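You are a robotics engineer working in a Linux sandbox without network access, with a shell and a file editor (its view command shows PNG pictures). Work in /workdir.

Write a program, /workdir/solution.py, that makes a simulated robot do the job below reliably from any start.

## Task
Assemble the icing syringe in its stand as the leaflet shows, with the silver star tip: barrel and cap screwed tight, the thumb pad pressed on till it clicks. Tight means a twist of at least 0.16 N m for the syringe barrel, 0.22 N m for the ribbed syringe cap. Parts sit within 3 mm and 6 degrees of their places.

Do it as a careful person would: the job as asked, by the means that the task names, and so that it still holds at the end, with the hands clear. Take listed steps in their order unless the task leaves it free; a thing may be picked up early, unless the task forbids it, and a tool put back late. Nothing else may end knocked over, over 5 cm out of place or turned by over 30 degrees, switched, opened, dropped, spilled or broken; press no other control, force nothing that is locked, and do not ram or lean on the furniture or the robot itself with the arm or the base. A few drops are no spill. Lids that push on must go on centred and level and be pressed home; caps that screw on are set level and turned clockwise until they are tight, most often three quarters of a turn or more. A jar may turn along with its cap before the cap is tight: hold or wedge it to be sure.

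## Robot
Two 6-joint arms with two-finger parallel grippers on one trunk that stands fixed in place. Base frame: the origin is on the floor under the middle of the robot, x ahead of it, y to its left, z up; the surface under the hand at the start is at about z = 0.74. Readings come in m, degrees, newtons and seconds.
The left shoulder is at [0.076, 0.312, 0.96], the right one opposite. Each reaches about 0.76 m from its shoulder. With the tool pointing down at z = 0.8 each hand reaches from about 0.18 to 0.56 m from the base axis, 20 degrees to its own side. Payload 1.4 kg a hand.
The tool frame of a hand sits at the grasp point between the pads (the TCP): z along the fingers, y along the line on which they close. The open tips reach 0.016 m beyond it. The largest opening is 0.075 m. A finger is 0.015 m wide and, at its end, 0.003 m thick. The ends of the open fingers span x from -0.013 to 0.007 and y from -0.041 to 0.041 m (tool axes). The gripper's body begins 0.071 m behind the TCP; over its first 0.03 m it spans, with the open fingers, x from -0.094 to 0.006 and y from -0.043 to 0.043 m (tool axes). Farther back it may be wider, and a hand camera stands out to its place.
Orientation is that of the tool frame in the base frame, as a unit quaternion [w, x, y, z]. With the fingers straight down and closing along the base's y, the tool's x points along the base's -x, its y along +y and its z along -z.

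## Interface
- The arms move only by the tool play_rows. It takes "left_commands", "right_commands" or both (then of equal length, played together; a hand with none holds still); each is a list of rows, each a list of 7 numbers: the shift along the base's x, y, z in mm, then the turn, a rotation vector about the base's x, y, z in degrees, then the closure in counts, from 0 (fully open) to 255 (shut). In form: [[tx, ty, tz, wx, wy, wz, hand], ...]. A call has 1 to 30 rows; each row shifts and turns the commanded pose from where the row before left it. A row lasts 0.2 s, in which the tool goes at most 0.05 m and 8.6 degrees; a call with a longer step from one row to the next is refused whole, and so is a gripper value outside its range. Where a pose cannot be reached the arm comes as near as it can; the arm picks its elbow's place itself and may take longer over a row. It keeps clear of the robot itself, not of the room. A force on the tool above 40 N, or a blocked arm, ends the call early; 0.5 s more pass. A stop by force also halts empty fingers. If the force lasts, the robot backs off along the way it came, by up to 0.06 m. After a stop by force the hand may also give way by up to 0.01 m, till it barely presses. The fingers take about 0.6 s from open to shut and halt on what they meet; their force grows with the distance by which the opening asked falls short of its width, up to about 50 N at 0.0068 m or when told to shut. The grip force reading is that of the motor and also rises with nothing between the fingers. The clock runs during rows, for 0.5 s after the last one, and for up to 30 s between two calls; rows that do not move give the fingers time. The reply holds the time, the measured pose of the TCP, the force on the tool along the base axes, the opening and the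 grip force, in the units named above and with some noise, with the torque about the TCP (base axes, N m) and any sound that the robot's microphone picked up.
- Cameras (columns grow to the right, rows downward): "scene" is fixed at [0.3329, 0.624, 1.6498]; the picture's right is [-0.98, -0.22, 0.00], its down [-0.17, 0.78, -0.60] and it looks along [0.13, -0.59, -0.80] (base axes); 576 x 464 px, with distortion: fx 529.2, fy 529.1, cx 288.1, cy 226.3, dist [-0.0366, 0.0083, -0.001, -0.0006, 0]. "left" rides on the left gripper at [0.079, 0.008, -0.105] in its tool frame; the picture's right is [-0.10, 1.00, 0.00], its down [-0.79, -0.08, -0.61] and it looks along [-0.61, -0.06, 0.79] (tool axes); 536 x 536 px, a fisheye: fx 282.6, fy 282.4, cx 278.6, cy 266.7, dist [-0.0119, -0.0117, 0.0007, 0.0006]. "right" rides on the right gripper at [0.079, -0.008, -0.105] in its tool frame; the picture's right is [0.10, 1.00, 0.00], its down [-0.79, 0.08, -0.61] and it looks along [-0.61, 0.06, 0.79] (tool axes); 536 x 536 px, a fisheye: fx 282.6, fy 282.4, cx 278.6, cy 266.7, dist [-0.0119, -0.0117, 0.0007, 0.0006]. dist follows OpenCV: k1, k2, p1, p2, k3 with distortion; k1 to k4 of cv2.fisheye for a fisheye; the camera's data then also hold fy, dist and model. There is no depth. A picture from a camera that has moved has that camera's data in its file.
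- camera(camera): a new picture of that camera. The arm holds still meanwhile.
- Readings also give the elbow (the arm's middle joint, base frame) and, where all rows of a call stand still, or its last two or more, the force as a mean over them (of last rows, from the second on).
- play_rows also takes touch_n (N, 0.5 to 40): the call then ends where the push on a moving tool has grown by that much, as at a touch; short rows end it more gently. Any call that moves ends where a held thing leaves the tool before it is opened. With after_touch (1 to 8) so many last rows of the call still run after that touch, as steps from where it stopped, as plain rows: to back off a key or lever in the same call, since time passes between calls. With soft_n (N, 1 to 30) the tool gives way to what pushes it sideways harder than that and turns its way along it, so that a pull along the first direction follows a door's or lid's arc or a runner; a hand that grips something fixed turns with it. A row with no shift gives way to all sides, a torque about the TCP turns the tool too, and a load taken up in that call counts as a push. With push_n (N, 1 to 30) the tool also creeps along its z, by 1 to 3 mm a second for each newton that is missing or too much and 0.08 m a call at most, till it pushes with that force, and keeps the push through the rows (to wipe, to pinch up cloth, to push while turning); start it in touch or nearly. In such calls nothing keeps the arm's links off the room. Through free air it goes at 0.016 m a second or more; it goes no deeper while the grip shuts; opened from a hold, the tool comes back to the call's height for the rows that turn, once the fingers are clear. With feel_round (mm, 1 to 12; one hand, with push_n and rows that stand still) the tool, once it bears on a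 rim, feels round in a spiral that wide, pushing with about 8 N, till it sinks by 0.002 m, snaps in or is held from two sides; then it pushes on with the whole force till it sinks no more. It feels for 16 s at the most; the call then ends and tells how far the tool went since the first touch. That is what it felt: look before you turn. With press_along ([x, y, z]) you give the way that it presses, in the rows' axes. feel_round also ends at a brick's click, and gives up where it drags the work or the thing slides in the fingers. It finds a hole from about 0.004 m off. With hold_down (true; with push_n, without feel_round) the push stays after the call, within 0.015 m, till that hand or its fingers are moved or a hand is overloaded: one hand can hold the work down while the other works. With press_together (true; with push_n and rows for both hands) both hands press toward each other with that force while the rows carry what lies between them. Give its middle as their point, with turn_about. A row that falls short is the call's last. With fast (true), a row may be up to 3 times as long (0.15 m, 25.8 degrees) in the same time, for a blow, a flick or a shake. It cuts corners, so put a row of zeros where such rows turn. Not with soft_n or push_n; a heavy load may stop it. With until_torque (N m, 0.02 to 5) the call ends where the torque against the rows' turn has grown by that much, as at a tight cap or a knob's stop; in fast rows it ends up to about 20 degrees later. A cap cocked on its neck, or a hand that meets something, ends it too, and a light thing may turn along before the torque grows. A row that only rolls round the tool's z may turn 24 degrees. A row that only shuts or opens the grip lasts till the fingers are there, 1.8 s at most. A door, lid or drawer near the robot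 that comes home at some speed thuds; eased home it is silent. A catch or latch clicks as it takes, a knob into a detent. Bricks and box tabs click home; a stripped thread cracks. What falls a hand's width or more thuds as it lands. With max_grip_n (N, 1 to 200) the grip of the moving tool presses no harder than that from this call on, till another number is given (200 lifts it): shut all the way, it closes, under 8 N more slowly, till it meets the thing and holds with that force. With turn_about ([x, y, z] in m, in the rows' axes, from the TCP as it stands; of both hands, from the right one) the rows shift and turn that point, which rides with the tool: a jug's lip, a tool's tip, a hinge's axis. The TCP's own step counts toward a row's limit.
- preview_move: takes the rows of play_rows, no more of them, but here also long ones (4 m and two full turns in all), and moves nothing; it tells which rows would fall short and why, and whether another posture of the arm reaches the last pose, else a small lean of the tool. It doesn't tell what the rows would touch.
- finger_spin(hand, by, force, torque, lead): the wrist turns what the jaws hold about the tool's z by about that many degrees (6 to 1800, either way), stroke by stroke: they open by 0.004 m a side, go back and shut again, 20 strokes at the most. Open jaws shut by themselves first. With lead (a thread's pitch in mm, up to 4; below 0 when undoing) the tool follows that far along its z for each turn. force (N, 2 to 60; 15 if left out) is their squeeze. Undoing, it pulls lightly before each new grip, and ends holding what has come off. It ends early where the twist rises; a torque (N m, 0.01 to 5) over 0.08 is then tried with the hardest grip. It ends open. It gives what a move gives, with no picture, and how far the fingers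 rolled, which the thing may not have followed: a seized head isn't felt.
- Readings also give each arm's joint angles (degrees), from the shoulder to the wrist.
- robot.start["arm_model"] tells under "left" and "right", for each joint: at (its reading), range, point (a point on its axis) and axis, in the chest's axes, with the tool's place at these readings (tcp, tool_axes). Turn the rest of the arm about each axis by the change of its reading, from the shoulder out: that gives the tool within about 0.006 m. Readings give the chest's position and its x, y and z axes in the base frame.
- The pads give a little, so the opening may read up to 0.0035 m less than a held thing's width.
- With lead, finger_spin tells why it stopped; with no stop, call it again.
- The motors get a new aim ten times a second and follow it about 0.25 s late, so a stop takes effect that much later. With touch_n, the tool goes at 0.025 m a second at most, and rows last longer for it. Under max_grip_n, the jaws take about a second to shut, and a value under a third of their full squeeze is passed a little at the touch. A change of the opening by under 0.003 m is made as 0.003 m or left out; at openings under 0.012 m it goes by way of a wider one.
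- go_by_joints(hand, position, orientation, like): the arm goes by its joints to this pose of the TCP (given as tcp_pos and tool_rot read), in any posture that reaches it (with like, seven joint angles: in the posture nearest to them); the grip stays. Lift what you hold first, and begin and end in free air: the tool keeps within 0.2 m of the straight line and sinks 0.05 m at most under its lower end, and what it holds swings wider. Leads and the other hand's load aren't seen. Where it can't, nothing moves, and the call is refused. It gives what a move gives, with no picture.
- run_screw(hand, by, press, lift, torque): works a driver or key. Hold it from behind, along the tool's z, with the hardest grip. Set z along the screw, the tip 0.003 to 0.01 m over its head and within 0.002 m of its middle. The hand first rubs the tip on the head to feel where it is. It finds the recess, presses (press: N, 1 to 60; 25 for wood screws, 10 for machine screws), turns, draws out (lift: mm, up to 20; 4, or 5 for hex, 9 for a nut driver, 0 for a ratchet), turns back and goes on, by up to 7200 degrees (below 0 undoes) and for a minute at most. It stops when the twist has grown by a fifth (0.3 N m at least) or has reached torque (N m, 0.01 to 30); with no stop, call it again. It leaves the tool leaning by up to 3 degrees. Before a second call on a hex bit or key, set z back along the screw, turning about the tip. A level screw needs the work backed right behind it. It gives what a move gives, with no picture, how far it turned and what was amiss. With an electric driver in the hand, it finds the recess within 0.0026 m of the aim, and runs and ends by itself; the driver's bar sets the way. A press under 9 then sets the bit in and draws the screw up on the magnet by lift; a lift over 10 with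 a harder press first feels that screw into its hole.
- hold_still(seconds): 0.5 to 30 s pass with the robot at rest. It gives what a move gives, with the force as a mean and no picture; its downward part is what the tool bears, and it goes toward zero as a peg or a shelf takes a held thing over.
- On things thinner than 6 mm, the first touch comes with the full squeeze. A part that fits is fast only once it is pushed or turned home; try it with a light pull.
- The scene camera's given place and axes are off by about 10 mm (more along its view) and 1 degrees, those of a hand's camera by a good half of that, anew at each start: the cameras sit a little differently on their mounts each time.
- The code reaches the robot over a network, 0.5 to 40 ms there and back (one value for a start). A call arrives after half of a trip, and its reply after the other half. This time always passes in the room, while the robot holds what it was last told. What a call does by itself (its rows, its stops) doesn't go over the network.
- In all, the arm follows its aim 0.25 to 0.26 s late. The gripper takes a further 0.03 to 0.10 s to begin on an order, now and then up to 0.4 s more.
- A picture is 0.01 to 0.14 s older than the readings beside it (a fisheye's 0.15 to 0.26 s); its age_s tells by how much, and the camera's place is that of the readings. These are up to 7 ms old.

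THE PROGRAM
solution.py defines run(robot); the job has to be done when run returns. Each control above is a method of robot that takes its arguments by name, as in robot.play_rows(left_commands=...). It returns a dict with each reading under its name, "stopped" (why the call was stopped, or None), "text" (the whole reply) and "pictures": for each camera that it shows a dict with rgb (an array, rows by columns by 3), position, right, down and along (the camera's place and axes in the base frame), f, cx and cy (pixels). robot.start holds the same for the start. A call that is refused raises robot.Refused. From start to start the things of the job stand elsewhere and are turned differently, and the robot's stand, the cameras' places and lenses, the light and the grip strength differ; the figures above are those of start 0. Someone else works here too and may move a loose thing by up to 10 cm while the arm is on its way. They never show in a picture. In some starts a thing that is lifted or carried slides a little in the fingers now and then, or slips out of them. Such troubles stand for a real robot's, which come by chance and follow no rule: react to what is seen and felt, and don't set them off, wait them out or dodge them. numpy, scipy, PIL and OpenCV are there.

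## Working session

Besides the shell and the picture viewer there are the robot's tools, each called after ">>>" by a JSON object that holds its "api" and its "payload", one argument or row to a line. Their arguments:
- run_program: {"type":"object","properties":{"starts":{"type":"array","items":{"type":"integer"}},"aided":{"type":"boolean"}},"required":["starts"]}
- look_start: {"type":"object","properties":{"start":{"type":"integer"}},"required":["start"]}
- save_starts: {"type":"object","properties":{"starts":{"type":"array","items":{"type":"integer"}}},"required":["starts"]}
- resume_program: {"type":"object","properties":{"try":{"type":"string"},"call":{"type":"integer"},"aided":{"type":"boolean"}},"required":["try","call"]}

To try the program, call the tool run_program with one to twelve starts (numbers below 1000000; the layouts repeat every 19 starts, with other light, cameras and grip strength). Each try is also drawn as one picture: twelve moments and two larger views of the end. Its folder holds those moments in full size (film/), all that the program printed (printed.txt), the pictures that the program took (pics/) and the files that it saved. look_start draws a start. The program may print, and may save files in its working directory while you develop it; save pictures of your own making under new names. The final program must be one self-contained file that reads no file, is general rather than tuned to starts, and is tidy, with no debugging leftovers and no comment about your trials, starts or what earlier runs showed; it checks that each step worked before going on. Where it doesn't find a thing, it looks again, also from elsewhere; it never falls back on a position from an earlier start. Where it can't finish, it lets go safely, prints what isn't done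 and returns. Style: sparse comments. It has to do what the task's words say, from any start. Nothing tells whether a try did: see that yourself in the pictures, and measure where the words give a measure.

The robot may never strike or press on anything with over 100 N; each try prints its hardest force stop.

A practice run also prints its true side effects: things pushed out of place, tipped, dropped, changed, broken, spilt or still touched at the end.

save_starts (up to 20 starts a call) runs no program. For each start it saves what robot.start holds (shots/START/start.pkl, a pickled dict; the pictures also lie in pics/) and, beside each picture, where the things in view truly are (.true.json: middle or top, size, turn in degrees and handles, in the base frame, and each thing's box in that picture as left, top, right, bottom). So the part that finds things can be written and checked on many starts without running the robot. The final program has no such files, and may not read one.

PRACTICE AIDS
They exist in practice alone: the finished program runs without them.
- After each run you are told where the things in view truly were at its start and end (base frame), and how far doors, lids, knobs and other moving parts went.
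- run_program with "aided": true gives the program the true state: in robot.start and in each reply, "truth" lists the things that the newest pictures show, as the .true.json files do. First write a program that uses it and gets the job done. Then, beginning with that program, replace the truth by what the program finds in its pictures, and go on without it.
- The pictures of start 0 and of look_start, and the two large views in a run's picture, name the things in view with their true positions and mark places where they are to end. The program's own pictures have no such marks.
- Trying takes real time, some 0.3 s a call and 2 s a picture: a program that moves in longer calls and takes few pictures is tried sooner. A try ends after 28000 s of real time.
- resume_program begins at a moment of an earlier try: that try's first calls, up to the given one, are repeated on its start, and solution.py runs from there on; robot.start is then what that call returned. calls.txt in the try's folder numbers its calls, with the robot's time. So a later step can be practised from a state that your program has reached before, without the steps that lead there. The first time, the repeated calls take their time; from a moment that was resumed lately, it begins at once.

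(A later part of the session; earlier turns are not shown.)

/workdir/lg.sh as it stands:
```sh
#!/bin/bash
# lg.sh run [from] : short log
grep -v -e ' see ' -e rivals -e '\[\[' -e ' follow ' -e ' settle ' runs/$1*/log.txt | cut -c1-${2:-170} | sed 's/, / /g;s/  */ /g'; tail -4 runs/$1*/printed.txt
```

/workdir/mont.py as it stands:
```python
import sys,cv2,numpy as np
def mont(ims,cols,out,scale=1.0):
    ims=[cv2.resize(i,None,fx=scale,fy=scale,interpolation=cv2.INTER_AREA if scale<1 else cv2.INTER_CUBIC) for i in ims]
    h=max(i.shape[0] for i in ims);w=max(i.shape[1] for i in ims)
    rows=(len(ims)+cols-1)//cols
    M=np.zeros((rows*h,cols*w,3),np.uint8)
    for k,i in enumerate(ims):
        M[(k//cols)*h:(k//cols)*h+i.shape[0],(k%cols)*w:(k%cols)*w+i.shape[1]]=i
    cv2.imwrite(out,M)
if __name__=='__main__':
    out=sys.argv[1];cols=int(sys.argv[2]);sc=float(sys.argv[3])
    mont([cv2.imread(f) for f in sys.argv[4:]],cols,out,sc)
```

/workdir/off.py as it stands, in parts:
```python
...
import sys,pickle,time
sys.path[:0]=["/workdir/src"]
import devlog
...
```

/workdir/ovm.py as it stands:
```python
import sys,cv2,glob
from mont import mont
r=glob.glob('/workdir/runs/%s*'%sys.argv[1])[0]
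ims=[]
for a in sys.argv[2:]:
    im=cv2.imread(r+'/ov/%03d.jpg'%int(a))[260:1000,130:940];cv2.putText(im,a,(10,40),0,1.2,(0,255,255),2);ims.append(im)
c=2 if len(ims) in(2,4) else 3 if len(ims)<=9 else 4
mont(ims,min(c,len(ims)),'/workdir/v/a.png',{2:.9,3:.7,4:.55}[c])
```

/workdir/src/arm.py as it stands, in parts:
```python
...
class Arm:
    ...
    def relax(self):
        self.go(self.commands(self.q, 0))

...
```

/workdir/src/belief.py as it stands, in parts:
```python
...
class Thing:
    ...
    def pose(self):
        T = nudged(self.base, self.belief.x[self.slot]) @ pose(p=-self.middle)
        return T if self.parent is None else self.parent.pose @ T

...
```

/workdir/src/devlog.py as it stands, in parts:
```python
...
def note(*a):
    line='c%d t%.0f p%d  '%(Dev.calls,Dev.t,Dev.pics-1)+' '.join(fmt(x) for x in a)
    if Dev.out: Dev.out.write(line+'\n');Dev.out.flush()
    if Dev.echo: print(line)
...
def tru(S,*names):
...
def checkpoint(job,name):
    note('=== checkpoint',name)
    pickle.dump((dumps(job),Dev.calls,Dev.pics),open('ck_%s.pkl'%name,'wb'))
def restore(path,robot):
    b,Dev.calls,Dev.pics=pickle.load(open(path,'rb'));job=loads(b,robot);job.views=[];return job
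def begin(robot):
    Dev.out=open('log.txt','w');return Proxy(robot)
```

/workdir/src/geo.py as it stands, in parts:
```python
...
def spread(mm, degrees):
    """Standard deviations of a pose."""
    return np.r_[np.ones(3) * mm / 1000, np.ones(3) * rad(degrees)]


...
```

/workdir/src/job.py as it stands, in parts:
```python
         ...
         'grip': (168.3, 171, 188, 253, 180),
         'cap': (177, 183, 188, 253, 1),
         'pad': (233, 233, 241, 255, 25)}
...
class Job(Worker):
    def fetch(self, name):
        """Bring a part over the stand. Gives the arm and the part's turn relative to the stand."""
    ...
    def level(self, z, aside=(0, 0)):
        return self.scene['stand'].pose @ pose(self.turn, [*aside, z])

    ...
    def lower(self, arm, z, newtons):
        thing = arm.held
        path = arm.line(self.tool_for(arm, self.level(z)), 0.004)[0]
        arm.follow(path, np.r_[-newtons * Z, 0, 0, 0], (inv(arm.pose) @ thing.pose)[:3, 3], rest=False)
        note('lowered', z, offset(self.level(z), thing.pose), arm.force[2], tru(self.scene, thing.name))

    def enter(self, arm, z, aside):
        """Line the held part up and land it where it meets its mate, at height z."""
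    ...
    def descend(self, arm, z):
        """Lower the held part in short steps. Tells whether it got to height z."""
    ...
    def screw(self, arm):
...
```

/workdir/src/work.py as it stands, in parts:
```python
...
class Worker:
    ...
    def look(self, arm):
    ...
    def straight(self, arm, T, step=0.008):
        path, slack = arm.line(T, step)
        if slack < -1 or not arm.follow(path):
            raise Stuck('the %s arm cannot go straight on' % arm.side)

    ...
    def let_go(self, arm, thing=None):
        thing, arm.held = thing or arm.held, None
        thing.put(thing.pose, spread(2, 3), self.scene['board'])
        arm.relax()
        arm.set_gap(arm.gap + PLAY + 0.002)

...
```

```bash
cd /workdir && ./lg.sh 032
```

```text
c315 t0 p82 before [-3.6 -1.3 14.3 | 0.2 0.1 -0.1] roll true [ -3. -3. 230.] yaw -218 tilt 0 believed [-3.8 -1.5 231.3]
c317 t518 p83 before [0.6 -0.0 9.4 | -1.4 -0.6 -0.0] roll true [ 1. 0. 225.] yaw -218 tilt 2 believed [-0.1 0.8 226.4]
c321 t522 p83 landed [-1.0 1.1 -5.5 | 0.7 0.7 -0.1] roll true [ 1. 0. 211.] yaw -218 tilt 1 believed [-1.0 0.7 211.5]
c322 t523 p83 lowered 0.1755 [-0.5 -0.3 -0.2 | 0.0 0.1 -0.1] 0.6 roll true [ 1. 0. 205.] yaw -218 tilt 0 believed [-0.8 -0.3 206.3]
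c323 t524 p83 lowered 0.1705 [0.6 1.3 -2.0 | 0.1 0.1 0.1] 0.8 roll true [ 1. 0. 199.] yaw -218 tilt 0 believed [0.3 1.3 199.5]
c324 t525 p83 lowered 0.1655 [-1.1 -0.3 0.7 | -0.0 0.0 -0.2] 0.3 roll true [ 1. 0. 196.] yaw -218 tilt 0 believed [-1.4 -0.3 197.2]
c325 t526 p83 lowered 0.1605 [0.9 0.8 -1.8 | 0.3 0.2 0.1] 1.6 roll true [ 1. -1. 190.] yaw -218 tilt 0 believed [0.7 0.7 189.8]
c326 t528 p83 lowered 0.1555 [-0.5 -1.0 2.1 | -0.3 -0.1 -0.2] 0.6 roll true [ 1. -1. 187.] yaw -216 tilt 1 believed [-0.9 -0.9 188.6]
c327 t529 p83 lowered 0.1505 [1.8 -0.5 4.6 | -0.4 -0.2 0.2] 3.8 roll true [ 2. -2. 186.] yaw -215 tilt 1 believed [1.3 -0.3 186.1]
c328 t532 p83 wriggled [-0.0 -1.3 2.0 | -0.0 -0.1 -0.8] roll true [ 2. -2. 185.] yaw -215 tilt 1 believed [-0.4 -1.3 186.1]
c330 t536 p84 before [-0.2 1.7 8.4 | 0.1 0.8 -0.4] roll true [ 1. 0. 224.] yaw -215 tilt 1 believed [-0.3 1.6 225.4]
c333 t538 p85 before [1.2 -2.0 11.4 | -1.3 -0.6 -0.0] roll true [ 2. -3. 227.] yaw -214 tilt 2 believed [0.3 -1.5 228.4]
c339 t544 p85 landed [-0.4 1.2 -5.0 | 0.5 0.3 -0.0] roll true [ 0. 0. 211.] yaw -214 tilt 1 believed [-0.8 0.7 212.0]
c340 t545 p85 lowered 0.176 [-0.2 -0.6 -0.6 | -0.0 -0.0 -0.1] 1 roll true [ 1. -1. 204.] yaw -214 tilt 0 believed [-0.8 -0.8 206.4]
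c341 t546 p85 lowered 0.171 [1.4 0.2 -1.6 | -0.0 -0.1 0.2] 1.5 roll true [ 1. -2. 199.] yaw -214 tilt 0 believed [0.8 0.1 200.4]
c342 t547 p85 lowered 0.166 [-0.7 -0.5 -1.6 | -0.1 -0.1 -0.1] 1.1 roll true [ 1. -1. 194.] yaw -214 tilt 0 believed [-1.3 -0.7 195.4]
c343 t548 p85 lowered 0.161 [0.7 0.4 -3.2 | 0.3 0.1 0.1] 1.6 roll true [ 1. -2. 188.] yaw -214 tilt 0 believed [0.2 0.1 188.8]
c344 t549 p85 lowered 0.156 [-1.7 0.3 -0.1 | -0.2 -0.1 -0.1] 1 roll true [ 0. 0. 185.] yaw -214 tilt 0 believed [-2.2 0.2 186.9]
c345 t550 p85 lowered 0.151 [3.5 -2.5 3.2 | -0.8 -0.8 0.1] 5.6 roll true [ 3. -4. 185.] yaw -214 tilt 1 believed [2.5 -2.2 185.2]
c346 t553 p85 wriggled [0.9 -1.6 2.4 | -0.3 -0.2 -0.6] roll true [ 2. -2. 185.] yaw -215 tilt 1 believed [0.3 -1.5 185.6]
c348 t556 p86 before [-0.3 2.0 8.8 | 0.1 0.3 -0.3] roll true [ 1. 1. 225.] yaw -214 tilt 0 believed [-0.7 1.7 225.8]
c353 t560 p87 before [-0.1 -0.4 8.2 | -0.6 0.0 -0.3] roll true [ 1. -1. 224.] yaw -214 tilt 1 believed [-0.7 -0.4 225.2]
c355 t562 p87 landed [0.3 0.4 -5.2 | 0.7 0.6 0.1] roll true [ 2. -2. 211.] yaw -213 tilt 1 believed [0.0 -0.3 211.7]
c356 t564 p87 lowered 0.1758 [0.1 1.0 -1.1 | 0.3 -0.1 -0.0] 0.2 roll true [ 2. 0. 204.] yaw -213 tilt 0 believed [-0.5 0.5 205.7]
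c357 t565 p87 lowered 0.1708 [-0.5 0.5 -3.2 | 0.0 0.1 -0.1] 0.1 roll true [ 1. 0. 197.] yaw -213 tilt 0 believed [-0.9 0.2 198.5]
c358 t566 p87 lowered 0.1658 [-0.4 0.4 -0.3 | 0.1 0.1 0.0] 0.6 roll true [ 1. 0. 195.] yaw -213 tilt 0 believed [-0.9 0.1 196.4]
c359 t567 p87 lowered 0.1608 [-0.4 0.7 0.4 | 0.0 0.0 0.0] 0.6 roll true [ 1. 0. 191.] yaw -213 tilt 0 believed [-0.9 0.4 192.1]
c360 t568 p87 lowered 0.1558 [0.1 0.5 -0.3 | 0.2 0.2 0.1] 2.9 roll true [ 2. -1. 186.] yaw -213 tilt 0 believed [-0.3 0.1 186.4]
c361 t569 p87 lowered 0.1508 [0.6 -1.9 4.5 | -0.2 -0.2 -0.1] 5.6 roll true [ 3. -3. 185.] yaw -213 tilt 0 believed [-0.0 -2.0 186.2]
c362 t572 p87 wriggled [-1.4 -0.3 1.3 | 0.0 -0.1 -0.5] roll true [ 1. -1. 185.] yaw -214 tilt 0 believed [-1.9 -0.6 185.5]
c364 t576 p88 before [-1.1 2.0 10.1 | 0.2 0.4 -0.1] roll true [ 0. 0. 226.] yaw -213 tilt 0 believed [-1.5 1.5 227.1]
c367 t578 p89 before [1.1 -1.4 10.6 | -0.9 -0.4 -0.3] roll true [ 2. -2. 226.] yaw -213 tilt 1 believed [0.4 -1.3 227.6]
c375 t585 p89 landed [-0.5 1.0 -6.7 | 0.8 0.7 0.1] roll true [ 1. 0. 209.] yaw -213 tilt 1 believed [-0.7 0.2 210.2]
c376 t586 p89 lowered 0.1743 [-0.8 -0.0 -0.1 | 0.2 0.1 0.1] 1.5 roll true [ 2. 0. 203.] yaw -213 tilt 0 believed [-1.3 -0.5 205.2]
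c377 t587 p89 lowered 0.1693 [1.0 1.2 0.2 | 0.2 0.1 0.4] 1.2 roll true [ 2. 0. 199.] yaw -213 tilt 0 believed [0.6 0.8 200.4]
c378 t588 p89 lowered 0.1643 [-1.1 0.3 -0.7 | 0.2 0.1 0.0] 0.8 roll true [ 2. 0. 193.] yaw -213 tilt 0 believed [-1.5 -0.1 194.5]
c379 t589 p89 lowered 0.1593 [0.9 1.6 0.4 | 0.1 0.1 0.4] 0.9 roll true [ 2. 0. 189.] yaw -213 tilt 0 believed [0.5 1.3 190.6]
c380 t590 p89 lowered 0.1543 [-0.8 -0.9 0.9 | -0.1 -0.0 -0.1] 3.2 roll true [ 2. -1. 185.] yaw -213 tilt 0 believed [-1.3 -1.1 186.2]
c381 t592 p89 lowered 0.1493 [4.9 -2.0 4.9 | -0.6 -0.9 0.4] 6.3 roll true [ 6. -3. 185.] yaw -213 tilt 1 believed [4.0 -2.0 185.1]
c382 t595 p89 wriggled [0.8 -0.6 2.5 | -0.0 -0.3 -0.5] roll true [ 4. -1. 185.] yaw -213 tilt 0 believed [0.2 -0.9 185.6]
c384 t598 p90 before [1.4 2.7 10.7 | 0.2 -0.0 0.2] roll true [ 2. 1. 226.] yaw -213 tilt 0 believed [0.8 2.1 227.7]
c388 t602 p91 before [-1.2 -0.4 10.9 | -1.7 -0.9 0.0] roll true [ -1. -1. 226.] yaw -213 tilt 2 believed [-2.3 0.1 227.9]
c394 t607 p91 landed [-1.9 0.4 -8.2 | 1.0 0.7 0.0] roll true [ -1. -2. 207.] yaw -213 tilt 1 believed [-2.1 -0.7 208.8]
c395 t608 p91 lowered 0.1728 [0.8 0.3 -0.6 | -0.1 -0.1 0.0] 1 roll true [ 0. -2. 201.] yaw -213 tilt 0 believed [0.2 -0.1 203.3]
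c396 t609 p91 lowered 0.1678 [-1.9 -0.7 -1.3 | -0.0 0.0 -0.3] 1.1 roll true [ 0. -2. 197.] yaw -213 tilt 0 believed [-2.4 -1.2 197.5]
c397 t611 p91 lowered 0.1628 [0.5 0.0 -1.4 | 0.1 0.1 0.0] 0.3 roll true [ 0. -2. 192.] yaw -213 tilt 0 believed [-0.0 -0.5 192.5]
c398 t612 p91 lowered 0.1578 [-2.1 -0.2 -0.8 | 0.3 0.2 -0.3] 0.6 roll true [ 0. -1. 187.] yaw -213 tilt 0 believed [-2.6 -0.7 188.0]
c399 t613 p91 lowered 0.1528 [1.1 -1.0 2.1 | -0.2 -0.2 0.0] 3.7 roll true [ 1. -3. 185.] yaw -213 tilt 0 believed [0.5 -1.3 185.9]
c400 t614 p91 lowered 0.1478 [3.5 -5.3 6.3 | -0.8 -1.4 -0.2] 8.5 roll true [ 5. -6. 184.] yaw -213 tilt 1 believed [2.2 -5.3 185.1]
c401 t617 p91 wriggled [0.4 -1.7 2.2 | -0.3 -0.4 -0.7] roll true [ 2. -2. 185.] yaw -214 tilt 0 believed [-0.4 -2.0 185.3]
c403 t620 p92 before [-0.6 2.1 12.1 | 0.2 0.2 -0.0] roll true [ 0. 1. 228.] yaw -213 tilt 0 believed [-1.1 1.5 229.1]
c406 t622 p93 before [1.8 -1.8 10.0 | -0.8 -0.4 -0.0] roll true [ 2. -3. 225.] yaw -213 tilt 1 believed [1.0 -1.9 227.0]
c416 t631 p93 landed [0.5 1.2 -8.7 | 1.0 0.6 0.2] roll true [ 3. 0. 207.] yaw -213 tilt 1 believed [0.3 0.2 208.2]
c417 t632 p93 lowered 0.1722 [-1.8 -0.3 0.6 | -0.1 0.0 -0.2] 1.5 roll true [ 1. 0. 202.] yaw -213 tilt 0 believed [-2.3 -0.8 203.9]
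c418 t633 p93 lowered 0.1672 [0.3 1.3 -3.4 | 0.4 0.3 0.1] 0.8 roll true [ 1. 0. 194.] yaw -213 tilt 1 believed [-0.1 0.6 194.8]
c419 t634 p93 lowered 0.1622 [-1.2 -0.1 -1.2 | 0.2 0.2 -0.2] 0.6 roll true [ 1. 0. 190.] yaw -213 tilt 0 believed [-1.6 -0.6 192.1]
c420 t635 p93 lowered 0.1572 [0.6 0.4 1.0 | 0.1 0.1 0.1] 1.3 roll true [ 2. -1. 188.] yaw -213 tilt 0 believed [0.2 -0.1 189.2]
c421 t637 p93 lowered 0.1522 [-1.0 -2.0 3.6 | -0.2 -0.0 -0.2] 3.6 roll true [ 2. -2. 186.] yaw -213 tilt 0 believed [-1.5 -2.3 186.8]
c422 t640 p93 wriggled [-1.1 -1.6 1.0 | -0.1 -0.1 -0.6] roll true [ 2. -1. 185.] yaw -213 tilt 0 believed [-1.6 -1.9 185.8]
c424 t643 p94 before [-0.1 1.8 9.9 | 0.2 0.2 -0.1] roll true [ 1. 0. 225.] yaw -213 tilt 0 believed [-0.6 1.2 226.9]
c427 t645 p95 before [1.0 0.1 10.9 | -0.9 -0.5 -0.3] roll true [ 2. -1. 226.] yaw -213 tilt 1 believed [0.1 -0.0 227.9]
c431 t649 p95 landed [-0.4 2.1 -7.3 | 0.8 0.7 0.1] roll true [ 1. 0. 208.] yaw -212 tilt 1 believed [-0.6 1.1 209.7]
c432 t650 p95 lowered 0.1737 [0.0 0.7 -0.8 | 0.4 -0.1 -0.0] 0.4 roll true [ 2. 0. 202.] yaw -212 tilt 1 believed [-0.6 -0.1 203.9]
c433 t652 p95 lowered 0.1687 [0.9 1.0 -2.0 | 0.1 0.0 0.2] 0.8 roll true [ 1. -1. 196.] yaw -212 tilt 0 believed [0.4 0.5 197.6]
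c434 t652 p95 lowered 0.1637 [-1.2 -0.2 -0.6 | 0.1 -0.1 -0.2] 0.5 roll true [ 1. -1. 193.] yaw -212 tilt 0 believed [-1.7 -0.7 194.1]
c435 t654 p95 lowered 0.1587 [0.9 1.1 -0.6 | 0.0 -0.1 0.2] 1.3 roll true [ 1. -1. 188.] yaw -212 tilt 0 believed [0.3 0.6 189.0]
c436 t655 p95 lowered 0.1537 [-0.3 -1.3 1.7 | -0.1 -0.3 -0.2] 3.8 roll true [ 2. -2. 185.] yaw -212 tilt 0 believed [-1.0 -1.7 186.4]
c437 t656 p95 lowered 0.1487 [2.6 -2.5 6.0 | -0.6 -0.5 0.1] 7 roll true [ 3. -4. 185.] yaw -212 tilt 1 believed [1.8 -2.6 185.7]
c438 t659 p95 wriggled [-0.7 -1.4 2.2 | -0.2 -0.4 -0.9] roll true [ 1. -2. 185.] yaw -213 tilt 0 believed [-1.4 -1.8 185.9]
c440 t662 p96 before [-0.5 0.4 12.1 | 0.1 -0.2 0.2] roll true [ 1. -1. 227.] yaw -212 tilt 0 believed [-1.1 -0.2 229.1]
c443 t664 p97 before [-1.5 -1.7 11.7 | -0.8 -0.6 -0.1] roll true [ -1. -3. 227.] yaw -213 tilt 1 believed [-2.3 -1.9 228.7]
c447 t668 p97 landed [-3.3 0.9 -7.7 | 0.7 0.6 -0.3] roll true [ -1. -1. 208.] yaw -213 tilt 1 believed [-3.5 -0.2 209.3]
c448 t670 p97 lowered 0.1733 [1.1 0.4 -0.1 | 0.2 -0.2 0.2] 1.6 roll true [ 1. -2. 202.] yaw -212 tilt 0 believed [0.5 -0.3 204.2]
c449 t671 p97 lowered 0.1683 [-0.7 -1.2 0.1 | -0.1 0.2 -0.0] 0.9 roll true [ 1. -3. 198.] yaw -213 tilt 0 believed [-1.0 -1.7 199.3]
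c450 t672 p97 lowered 0.1633 [0.5 -0.4 1.7 | -0.0 -0.0 0.1] 0.5 roll true [ 1. -2. 194.] yaw -212 tilt 0 believed [0.1 -0.9 195.9]
c451 t673 p97 lowered 0.1583 [-2.1 -0.2 -1.9 | 0.1 0.1 -0.2] 0.6 roll true [ 0. -1. 186.] yaw -212 tilt 0 believed [-2.5 -0.8 187.4]
c452 t674 p97 lowered 0.1533 [1.9 -1.3 1.8 | -0.4 -0.3 0.2] 4.8 roll true [ 3. -3. 185.] yaw -212 tilt 0 believed [1.3 -1.6 186.1]
c453 t675 p97 lowered 0.1483 [2.7 -4.9 6.3 | -0.9 -1.0 0.0] 7.2 roll true [ 5. -5. 185.] yaw -212 tilt 1 believed [1.7 -4.9 185.5]
c454 t678 p97 wriggled [-0.5 -1.6 1.9 | -0.3 -0.4 -0.7] roll true [ 2. -2. 185.] yaw -213 tilt 1 believed [-1.2 -1.9 185.5]
c456 t682 p98 before [-0.1 1.9 9.9 | 0.2 -0.1 -0.1] roll true [ 1. 0. 225.] yaw -213 tilt 0 believed [-0.6 1.1 226.9]
c458 t684 p99 before [1.2 -1.9 10.6 | -1.3 -0.8 0.0] roll true [ 2. -3. 226.] yaw -212 tilt 1 believed [0.2 -1.9 227.6]
c460 t686 p99 landed [-0.7 -0.8 -7.4 | 1.1 0.6 -0.2] roll true [ 1. -3. 208.] yaw -213 tilt 1 believed [-0.9 -2.1 209.6]
c461 t688 p99 lowered 0.1736 [1.3 0.5 1.3 | 0.0 -0.0 0.2] 1.6 roll true [ 1. -2. 204.] yaw -212 tilt 0 believed [0.8 -0.1 205.9]
c462 t689 p99 lowered 0.1686 [-1.4 0.0 -1.1 | 0.2 0.1 -0.1] 1.5 roll true [ 0. -1. 197.] yaw -212 tilt 0 believed [-1.9 -0.7 198.5]
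c463 t690 p99 lowered 0.1636 [0.6 0.9 -0.4 | 0.0 -0.0 0.2] 0.7 roll true [ 0. -1. 193.] yaw -212 tilt 0 believed [0.2 0.2 194.2]
c464 t691 p99 lowered 0.1586 [-2.0 0.9 -1.5 | 0.2 -0.0 -0.2] 0.2 roll true [ 0. 0. 186.] yaw -212 tilt 0 believed [-2.4 0.3 188.1]
c465 t692 p99 lowered 0.1536 [0.0 2.0 0.9 | 0.2 -0.0 0.2] 3.2 roll true [ 0. -1. 185.] yaw -212 tilt 0 believed [-0.4 1.4 185.5]
c466 t693 p99 lowered 0.1486 [2.4 -5.3 5.7 | -1.0 -1.0 -0.1] 7.2 roll true [ 4. -6. 184.] yaw -212 tilt 1 believed [1.4 -5.3 185.2]
c467 t697 p99 wriggled [1.6 -2.2 2.5 | -0.3 -0.5 -0.8] roll true [ 3. -3. 185.] yaw -213 tilt 1 believed [0.9 -2.6 185.8]
c471 t702 p100 TEXT play_rows None heard: thud
c473 t704 p101 DONE roll roll true [ 1. 1. 126.] yaw -213 tilt 0 believed [-0.3 -0.3 126.0]
c473 t704 p101 === checkpoint roll
c473 t704 p101 pick plunger right 0.7396 beta 12 [-0.002 -0.0005 0.0741]
c482 t723 p104 at grasp [-0.5 0.3 0.0 | 0.0 -0.3 -0.2]
c482 t723 p104 settled [-0.5 0.3 0.0 | 0.0 -0.3 -0.2]
c483 t725 p104 gap 0.0109 0.012 23.3
c485 t726 p105 in hand [0.8 -0.3 -1.5 | 0.1 0.5 -0.0] gap 0.0109
c485 t726 p105 place True 0.3374
c486 t733 p105 === checkpoint overplunger
c487 t733 p106 before [2.8 -1.1 17.0 | -0.1 -0.7 0.2] plunger true [ 4. -1. 243.] yaw -274 tilt 1 believed [1.8 -1.9 246.0]
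c491 t736 p107 before [2.1 0.0 11.5 | 1.3 -1.4 -0.1] plunger true [ 2. -1. 237.] yaw -275 tilt 2 believed [0.5 -1.7 240.4]
c493 t739 p107 landed [-0.1 -1.1 -4.9 | -0.3 0.3 -0.1] plunger true [ 1. 0. 221.] yaw -274 tilt 0 believed [-0.4 -1.7 224.1]
c494 t740 p107 lowered 0.1771 [-1.1 -0.6 -0.0 | 0.0 -0.0 0.0] 2.2 plunger true [ 1. -1. 215.] yaw -274 tilt 0 believed [-1.6 -1.4 219.0]
c495 t741 p107 lowered 0.1721 [0.3 -1.7 -0.6 | -0.0 0.2 -0.3] 1.3 plunger true [ 1. -1. 211.] yaw -274 tilt 0 believed [-0.1 -2.4 213.4]
c496 t743 p107 lowered 0.1671 [-1.0 0.1 -0.0 | 0.1 0.1 0.0] 0.9 plunger true [ 1. -1. 206.] yaw -274 tilt 0 believed [-1.4 -0.7 209.0]
c497 t744 p107 lowered 0.1621 [0.4 -1.7 -0.5 | -0.0 0.1 -0.4] 2.3 plunger true [ 1. -1. 200.] yaw -274 tilt 0 believed [0.1 -2.4 203.6]
c498 t745 p107 lowered 0.162 [-0.9 -0.1 -0.1 | 0.0 0.1 0.0] -2 plunger true [ 1. -1. 200.] yaw -274 tilt 0 believed [-1.3 -0.8 203.8]
c503 t749 p109 DONE plunger plunger true [ 1. 0. 199.] yaw -274 tilt 0 believed [-0.2 -0.2 199.4]
c503 t749 p109 === checkpoint plunger
c503 t749 p109 pick grip right 1.859 beta 0 [0. 0. 0.018]
c510 t762 p112 at grasp [-1.5 0.5 -0.6 | 0.1 0.3 0.2]
c512 t764 p112 settled [1.4 0.5 -0.2 | 0.1 -0.4 0.2]
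c513 t765 p112 gap 0.05 0.051 25.2
c515 t767 p113 in hand [0.5 0.0 -0.7 | 0.0 -0.1 0.1] gap 0.05
c515 t767 p113 place True 0.8776
c517 t778 p113 === checkpoint overgrip
```

```bash
cd /workdir
python ovm.py 032 105 107 109 113; grep -e ' see ' runs/032*/log.txt | tail -12 | cut -c1-200
```

```text
c480 t720 p103     see r tab0.92/59 boa0.76/232 lea0.73/65 plu0.74/239 gri0.88/152 cap0.82/167 pad0.72/51
c482 t723 p104     see r tab0.93/52 boa0.75/218 lea0.61/70 plu0.70/246 gri0.88/160 cap0.78/181 pad0.69/46
c485 t726 p105     see r tab0.87/67 boa0.78/246 lea0.67/76 plu0.71/186 gri0.89/148 cap0.82/158
c487 t733 p106     see r tab0.85/113 boa0.80/235 blo0.51/21 lea0.51/136 sta0.65/273 nos0.25/93 tip0.68/4 bar0.45/295 rol0.29/146 plu0.64/188 gri0.87/87 cap0.93/33 pad0.72/8
c491 t736 p107     see r tab0.94/103 boa0.77/258 blo0.65/19 lea0.53/136 sta0.64/284 nos0.28/95 tip0.64/5 bar0.49/313 rol0.31/145 plu0.64/188 gri0.87/87 cap0.96/26
c499 t745 p108     see r tab0.88/101 boa0.76/209 blo0.84/22 lea0.51/125 sta0.64/316 nos0.30/107 tip0.72/8 bar0.52/390 rol0.20/112 plu0.38/189 gri0.87/92 cap0.88/20
c503 t749 p109     see r tab0.86/109 boa0.79/277 blo0.77/55 lea0.52/138 sta0.65/279 nos0.27/91 tip0.51/6 bar0.48/316 rol0.16/86 plu0.48/215 gri0.88/86 cap0.80/51 pad0.55/20
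c506 t758 p110     see r tab0.93/26 boa0.90/100 lea0.59/54 gri0.73/236 cap0.65/193 pad0.88/78
c508 t760 p111     see r tab0.89/24 boa0.88/76 lea0.62/46 gri0.72/258 cap0.65/203 pad0.94/72
c510 t762 p112     see r tab0.96/21 boa0.87/63 lea0.61/42 gri0.71/260 cap0.58/203 pad0.82/59
c515 t767 p113     see r tab0.96/24 boa0.89/97 lea0.66/50 gri0.74/235 cap0.65/200 pad0.95/80
c518 t778 p114     see r tab0.91/73 boa0.85/301 blo0.89/110 lea0.67/156 sta0.74/211 nos0.30/82 bar0.35/138 rol0.14/54 plu0.42/138 gri0.65/234 cap0.87/64 pad0.67/20
```

View /workdir/v/a.png

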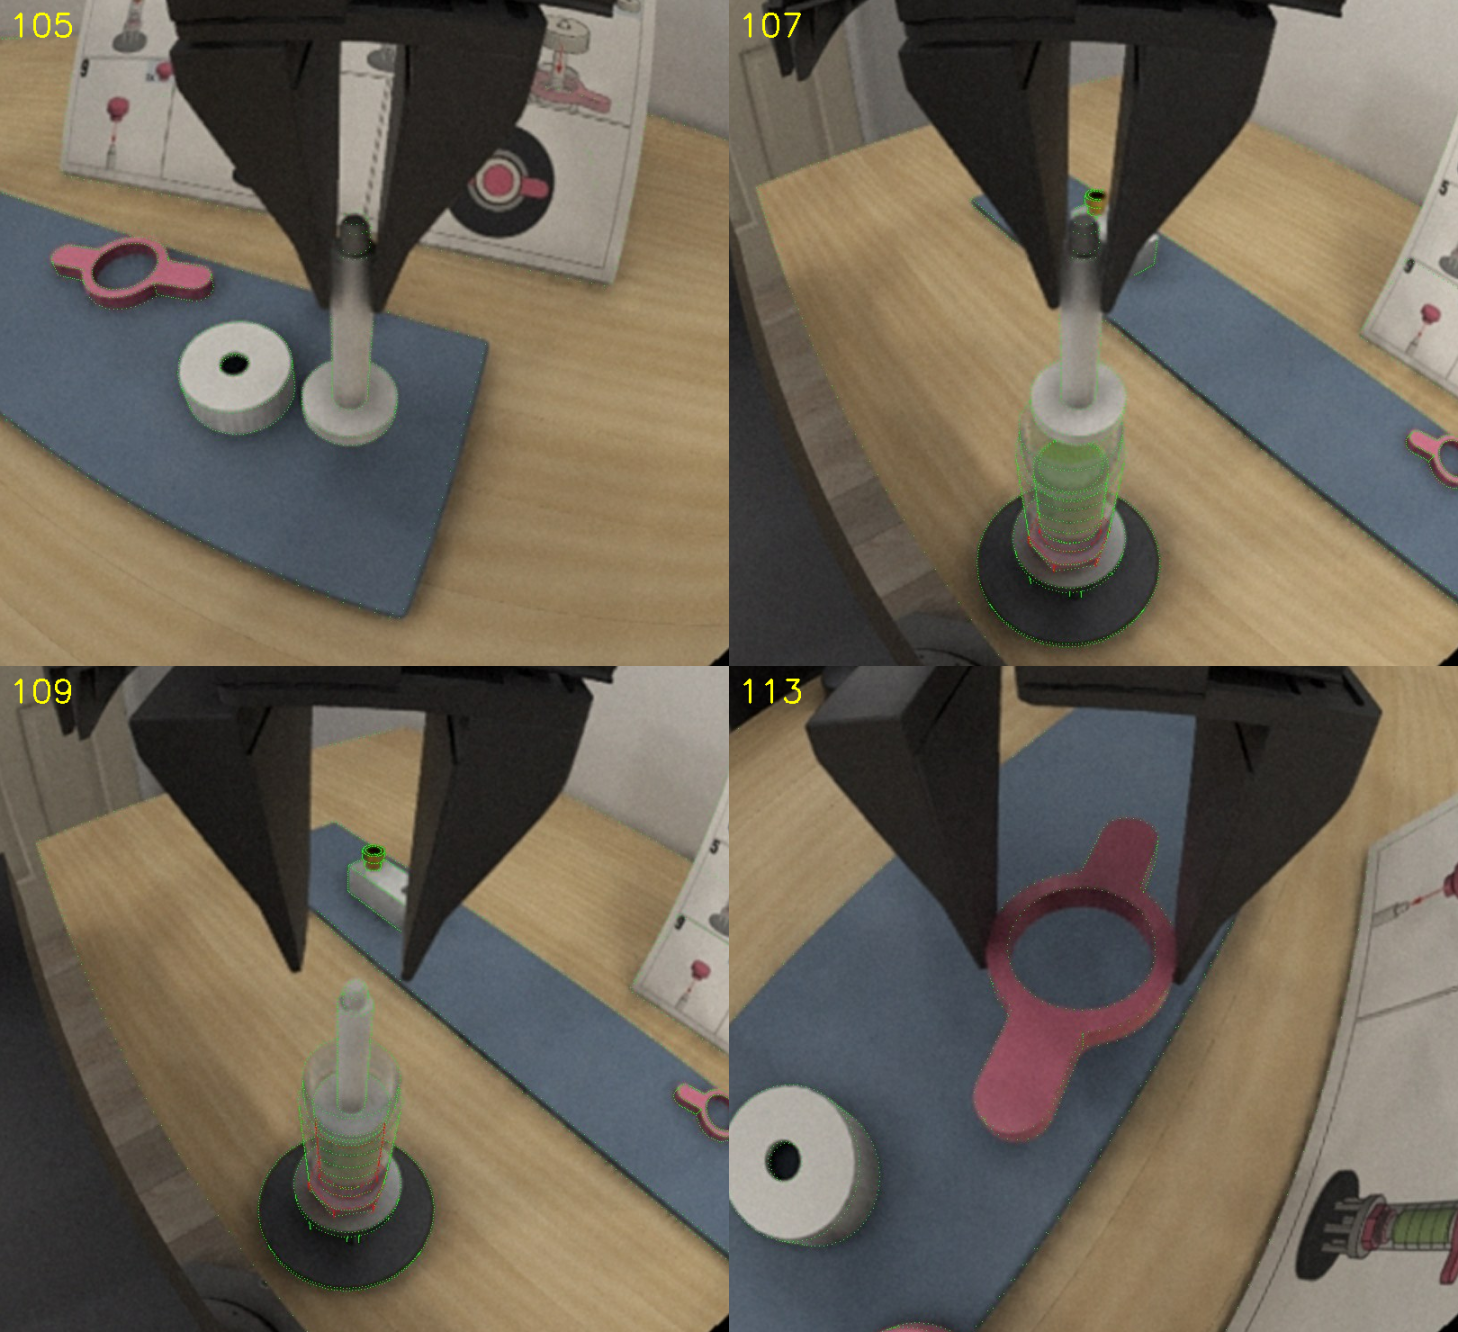

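```bash
cd /workdir && cat > lg.sh <<'E'
#!/bin/bash
# lg.sh run [pattern to drop] : short log
grep -v -E " see | follow | settle |before|at grasp|above|${2:-XXXX}" runs/$1*/log.txt | sed 's/, / /g;s/  */ /g;s/\.\]/]/g;s/\. / /g;s/believed/b/;s/ t[0-9]* p/ p/;s/ yaw -*[0-9]*//' | cut -c1-150; tail -4 runs/$1*/printed.txt
E
cat > solution.py <<'E'
import sys,os
os.environ['OMP_NUM_THREADS']=os.environ['OPENBLAS_NUM_THREADS']='1'
sys.path[:0]=['/workdir/src']
from devlog import *
from job import *
def run(robot):
    robot=begin(robot)
    w=restore('/workdir/runs/032_start1/ck_overgrip.pkl',robot);w.__class__=Job
    arm=w.scene.arms[1]
    w.enter(arm,0.188,(0,0))
    if not w.descend(arm,0.171): return
    w.let_go(arm);w.scene['grip'].put(w.level(0.1683),spread(.5,2),w.scene['stand'])
    w.straight(arm,arm.pose@pose(p=[0,0,-0.08]));w.look(arm);note(tru(w.scene,'grip','plunger'))
    checkpoint(w,'grip')
    arm=w.fetch('cap');checkpoint(w,'overcap')
    w.enter(arm,0.218,(0,0))
    if not w.descend(arm,0.195): return
    w.look(arm)
    w.descend(arm,0.170);w.look(arm)
    checkpoint(w,'oncap')
E
```

```text
(no output)
```

>>> {"api": "resume_program", "payload": {
  "try": "runs/032_start1",
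  "call": 517,
  "aided": true
}}

```text
start 1: the program ran to its end; ended at 836 s after 40 calls; force stops 0; side effects: syringe cap is still touched; picture: runs/033_start1/film.png
truly, at the start (base frame, m): syringe stand middle [0.507, 0.015, 0.782], turned -179.0 degrees; six-sided syringe nose middle [0.573, 0.199, 0.765], turned 12.0 degrees; collared star tip middle [0.477, 0.221, 0.776], turned 9.0 degrees; chilled buttercream roll middle [0.562, 0.369, 0.781], turned -111.0 degrees; syringe plunger middle [0.515, -0.355, 0.792], turned 176.0 degrees; winged finger grip middle [0.559, -0.204, 0.754], turned -79.0 degrees; syringe barrel middle [0.46, 0.32, 0.772], turned 109.0 degrees; ribbed syringe cap middle [0.522, -0.3, 0.758], turned -90.0 degrees; thumb pad middle [0.59, -0.324, 0.76], turned -45.0 degrees; collared plain tip middle [0.522, 0.237, 0.781], turned -90.0 degrees
truly, at the end (base frame, m): syringe stand middle [0.276, -0.026, 0.772], turned 121.0 degrees; six-sided syringe nose middle [0.276, -0.026, 0.811], turned -58.0 degrees; collared star tip middle [0.276, -0.026, 0.808], turned -143.0 degrees; chilled buttercream roll middle [0.277, -0.026, 0.866], turned -91.0 degrees; syringe plunger middle [0.276, -0.026, 0.939], turned -150.0 degrees; winged finger grip middle [0.276, -0.026, 0.913], turned 118.0 degrees; syringe barrel middle [0.276, -0.026, 0.872], turned 79.0 degrees; ribbed syringe cap middle [0.276, -0.026, 0.935], turned 150.0 degrees; thumb pad middle [0.59, -0.324, 0.76], turned -45.0 degrees; syringe parts board middle [0.522, 0.0, 0.763], turned -90.0 degrees; collared plain tip middle [0.522, 0.237, 0.78], turned -90.0 degrees
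```

```bash
cd /workdir && ./lg.sh 033
```

```text
c522 p115 landed [-0.5 -0.0 -4.9 | -0.6 0.3 0.1] grip true [ 0 -1 187] tilt 1 b [-0.9 -0.7 187.6]
c523 p115 lowered 0.1781 [-0.1 0.5 0.5 | 0.0 0.1 -0.0] 0.3 grip true [ 0 -1 181] tilt 1 b [-0.5 -0.2 183.1]
c524 p115 lowered 0.1731 [-0.6 0.0 1.1 | 0.0 -0.1 0.1] 0.6 grip true [ 0 -1 177] tilt 1 b [-1.0 -0.6 178.6]
c525 p115 lowered 0.171 [-0.3 0.1 -0.6 | 0.1 -0.1 0.0] 2.1 grip true [ 0 -1 174] tilt 1 b [-0.7 -0.6 174.9]
c529 p116 grip true [ 0 -1 173] tilt 0 b [-0.6 -0.5 173.2] plunger true [ 1 0 199] yaw -274 tilt 0 believed [-0.3 -0.2 199.4]
c529 p116 === checkpoint grip
c529 p116 pick cap right 1.553 beta 0 [0 0 0.019]
c537 p119 settled [-1.2 0.1 0.9 | 0.3 0.3 0.1]
c538 p119 gap 0.0483 0.049 23.2
c540 p120 in hand [0.3 0.0 0.5 | 0.3 0.9 -0.0] gap 0.0483
c540 p120 place True 0.8761
c542 p120 === checkpoint overcap
c547 p122 landed [-0.6 -0.3 -6.5 | -0.7 0.7 0.2] cap true [ 0 0 221] tilt 2 b [-1.2 -0.7 220.0]
c548 p122 lowered 0.2065 [-0.3 0.4 -0.5 | 0.0 0.0 -0.1] 1 cap true [ 0 0 214] tilt 1 b [-1.0 -0.0 214.5]
c549 p122 lowered 0.2015 [0.8 1.0 1.3 | 0.2 -0.2 -0.0] 1.6 cap true [ 1 1 212] tilt 1 b [0.1 0.6 211.3]
c550 p122 lowered 0.1965 [0.3 1.2 0.6 | 0.2 -0.1 0.1] 1.1 cap true [ 1 0 206] tilt 1 b [-0.4 0.8 205.6]
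c551 p122 lowered 0.195 [0.5 0.4 0.4 | 0.2 -0.1 -0.1] 2.3 cap true [ 0 0 204] tilt 1 b [-0.1 -0.0 203.9]
c553 p123 lowered 0.1903 [-0.5 0.2 -0.1 | -0.0 0.0 0.1] 0.9 cap true [ 0 0 200] tilt 1 b [-1.2 -0.2 198.7]
c554 p123 lowered 0.1853 [-0.5 -0.1 0.3 | 0.1 0.0 -0.0] 3.2 cap true [ 0 0 195] tilt 0 b [-1.1 -0.5 194.1]
c555 p123 lowered 0.1803 [-0.6 0.6 4.7 | 0.1 0.0 0.1] 7.3 cap true [ 0 0 195] tilt 0 b [-1.3 0.2 193.5]
c556 p123 wriggled [-0.3 0.1 2.1 | 0.1 0.1 -0.7] cap true [ 0 0 195] tilt 0 b [-1.0 -0.3 193.6]
c557 p124 === checkpoint oncap
```

```bash
cd /workdir
sed -i "s/'cap': (177, 183, 188, 253, 1)/'cap': (177.5, 186.5, 188, 253, 1)/" src/job.py
cat > solution.py <<'E'
import sys,os
os.environ['OMP_NUM_THREADS']=os.environ['OPENBLAS_NUM_THREADS']='1'
sys.path[:0]=['/workdir/src']
from devlog import *
from job import *
def run(robot):
    robot=begin(robot)
    w=restore('/workdir/runs/033_start1/ck_oncap.pkl',robot);w.__class__=Job
    arm=w.scene.arms[1]
    note(deg(w.screw(arm)))
    w.straight(arm,arm.pose@pose(p=[0,0,-0.075]));w.look(arm);note(tru(w.scene,'cap','barrel'))
    checkpoint(w,'cap')
    arm=w.fetch('pad');checkpoint(w,'overpad');note('q',deg(arm.q).round().tolist())
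    w.enter(arm,0.241,(0,0));checkpoint(w,'onpad')
    for f in (0,2,4,6,8,10,13,16,20,25):
        w.lower(arm,0.233,f);note(tru(w.scene,'plunger','roll'))
        if 'click' in arm.reply['text']: break
    arm.relax();w.let_go(arm);w.straight(arm,arm.pose@BACK);w.look(arm);note(tru(w.scene,'pad','plunger'))
E
```

```text
(no output)
```

>>> {"api": "resume_program", "payload": {
  "try": "runs/033_start1",
  "call": 557,
  "aided": true
}}

```text
start 1: the program ran to its end; ended at 1017 s after 105 calls; force stops 0; side effects: syringe cream broken; picture: runs/034_start1/film.png
truly, at the start (base frame, m): syringe stand middle [0.507, 0.015, 0.782], turned -179.0 degrees; six-sided syringe nose middle [0.573, 0.199, 0.765], turned 12.0 degrees; collared star tip middle [0.477, 0.221, 0.776], turned 9.0 degrees; chilled buttercream roll middle [0.562, 0.369, 0.781], turned -111.0 degrees; syringe plunger middle [0.515, -0.355, 0.792], turned 176.0 degrees; winged finger grip middle [0.559, -0.204, 0.754], turned -79.0 degrees; syringe barrel middle [0.46, 0.32, 0.772], turned 109.0 degrees; ribbed syringe cap middle [0.522, -0.3, 0.758], turned -90.0 degrees; thumb pad middle [0.59, -0.324, 0.76], turned -45.0 degrees; collared plain tip middle [0.522, 0.237, 0.781], turned -90.0 degrees
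truly, at the end (base frame, m): syringe stand middle [0.276, -0.026, 0.772], turned 120.0 degrees; six-sided syringe nose middle [0.276, -0.026, 0.811], turned -60.0 degrees; collared star tip middle [0.276, -0.027, 0.808], turned -145.0 degrees; chilled buttercream roll middle [0.277, -0.026, 0.862], turned -93.0 degrees; syringe plunger middle [0.276, -0.027, 0.933], turned -153.0 degrees; winged finger grip middle [0.277, -0.026, 0.913], turned 105.0 degrees; syringe barrel middle [0.276, -0.026, 0.872], turned 67.0 degrees; ribbed syringe cap middle [0.276, -0.026, 0.926], turned 140.0 degrees; thumb pad middle [0.277, -0.027, 0.979], turned -1.0 degrees; collared plain tip middle [0.522, 0.237, 0.78], turned -90.0 degrees; syringe parts board middle [0.522, 0.0, 0.763], turned -90.0 degrees
```

```bash
cd /workdir && ./lg.sh 034 "turned [0-9]{2,3}\.|turned [0-9]{3} |regrip"
```

```text
c614 p129 turned 1001 0.07 -0.01 [0.1 -0.2 -0.4 | -0.3 0.2 0.7] cap true [ 1 0 186] tilt 0 b [-0.5 -0.2 187.2]
c615 p129 turned 1040 0.1 0.02 [-0.8 -0.3 -0.4 | -0.4 0.0 0.7] cap true [ 0 0 186] tilt 0 b [-0.5 -0.2 187.2]
c616 p129 turned 1080 0.24 0.16 [-0.6 -0.8 0.2 | 0.3 0.3 1.5] cap true [ 0 -1 186] tilt 1 b [-0.5 -0.2 187.2]
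c617 p129 turned 1117 0.69 0.605 [1.2 -1.5 0.3 | 0.1 -1.4 4.3] cap true [ -1 -1 186] tilt 1 b [-0.5 -0.2 187.2]
c619 p129 1117
c621 p130 cap true [ 0 0 186] tilt 0 b [-0.2 -0.1 184.6] barrel true [ 0 0 132] yaw -54 tilt 0 believed [-0.5 0.3 132.6]
c621 p130 === checkpoint cap
c621 p130 pick pad right 0.9357 beta 24 [-0.0041 0 0.0213]
c628 p133 settled [1.1 -1.2 0.5 | -0.0 0.0 0.0]
c629 p133 gap 0.0309 0.032 21.4
c631 p134 in hand [0.7 0.0 0.3 | 0.3 0.4 -0.1] gap 0.0309
c631 p134 place True 0.384
c632 p134 === checkpoint overpad
c632 p134 q [53.0 2.0 5.0 -33.0 -2.0 -7.0]
c647 p136 landed [0.5 0.1 -5.1 | -0.7 0.4 -0.1] pad true [ 1 -1 246] tilt 0 b [0.4 0.3 245.8]
c647 p136 === checkpoint onpad
c648 p136 lowered 0.233 [0.5 1.1 1.8 | 0.3 -0.4 0.0] 2.8 pad true [ 1 -1 245] tilt 1 b [0.2 1.1 244.8]
c648 p136 plunger true [ 1 0 199] tilt 1 b [-0.0 0.3 199.9] roll true [ 2 0 126] yaw -213 tilt 0 believed [0.4 0.3 126.0]
c649 p136 lowered 0.233 [0.3 0.0 0.6 | 0.3 0.0 -0.1] 1.6 pad true [ 1 -1 244] tilt 1 b [0.1 -0.0 243.6]
c649 p136 plunger true [ 1 -1 199] tilt 1 b [-0.0 0.3 199.9] roll true [ 2 0 126] yaw -213 tilt 0 believed [0.4 0.3 126.0]
c650 p136 lowered 0.233 [-0.6 0.8 0.5 | 0.1 -0.2 0.1] 3 pad true [ 1 -1 244] tilt 1 b [-0.9 0.7 243.5]
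c650 p136 plunger true [ 1 -1 199] tilt 1 b [-0.0 0.3 199.9] roll true [ 2 0 126] yaw -213 tilt 0 believed [0.4 0.3 126.0]
c651 p136 lowered 0.233 [0.4 -0.6 0.1 | 0.0 -0.0 -0.1] 3.1 pad true [ 1 -2 244] tilt 1 b [0.2 -0.6 243.1]
c651 p136 plunger true [ 0 -1 199] tilt 1 b [-0.0 0.3 199.9] roll true [ 2 0 126] yaw -213 tilt 0 believed [0.4 0.3 126.0]
c652 p136 lowered 0.233 [-1.9 0.2 -1.6 | -0.2 0.3 0.2] 4.2 pad true [ 0 -2 242] tilt 1 b [-2.1 0.2 241.4]
c652 p136 plunger true [ 0 -1 197] tilt 1 b [-0.0 0.3 199.9] roll true [ 1 0 125] yaw -213 tilt 0 believed [0.4 0.3 126.0]
c653 p136 lowered 0.233 [-0.9 -1.8 -4.3 | -0.7 0.6 -0.1] 2.8 pad true [ 0 -3 240] tilt 0 b [-1.1 -1.7 238.6]
c653 p136 plunger true [ 0 -2 194] tilt 1 b [-0.0 0.3 199.9] roll true [ 1 0 123] yaw -213 tilt 1 believed [0.4 0.3 126.0]
c654 p136 lowered 0.233 [-2.7 -1.1 -6.4 | -1.0 0.9 0.2] 3.4 pad true [ -1 -3 238] tilt 1 b [-2.8 -0.9 236.6]
c654 p136 plunger true [ 0 -2 192] tilt 1 b [-0.0 0.3 199.9] roll true [ 1 0 122] yaw -213 tilt 1 believed [0.4 0.3 126.0]
c655 p136 lowered 0.233 [-1.8 -2.5 -10.3 | -1.6 1.4 -0.1] 5.3 pad true [ 0 -3 234] tilt 1 b [-1.8 -2.2 232.6]
c655 p136 plunger true [ 0 -2 188] tilt 1 b [-0.0 0.3 199.9] roll true [ 1 0 120] yaw -213 tilt 1 believed [0.4 0.3 126.0]
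c656 p136 lowered 0.233 [-3.4 -0.8 -12.9 | -1.9 1.6 0.3] 8.1 pad true [ 0 -2 232] tilt 1 b [-3.4 -0.4 230.0]
c656 p136 plunger true [ 0 -1 186] tilt 1 b [-0.0 0.3 199.9] roll true [ 1 0 118] yaw -213 tilt 0 believed [0.4 0.3 126.0]
c657 p136 lowered 0.233 [-4.3 -5.1 -19.0 | -2.8 2.4 -0.0] 10.4 pad true [ -1 -4 226] tilt 2 b [-4.1 -4.6 223.9]
c657 p136 plunger true [ -1 -3 181] tilt 1 b [-0.0 0.3 199.9] roll true [ 1 -1 115] yaw -213 tilt 1 believed [0.4 0.3 126.0]
c662 p137 pad true [ 1 -1 239] tilt 0 b [0.2 0.7 227.6] plunger true [ 0 -1 193] yaw -273 tilt 0 believed [-0.1 0.4 199.9]
```

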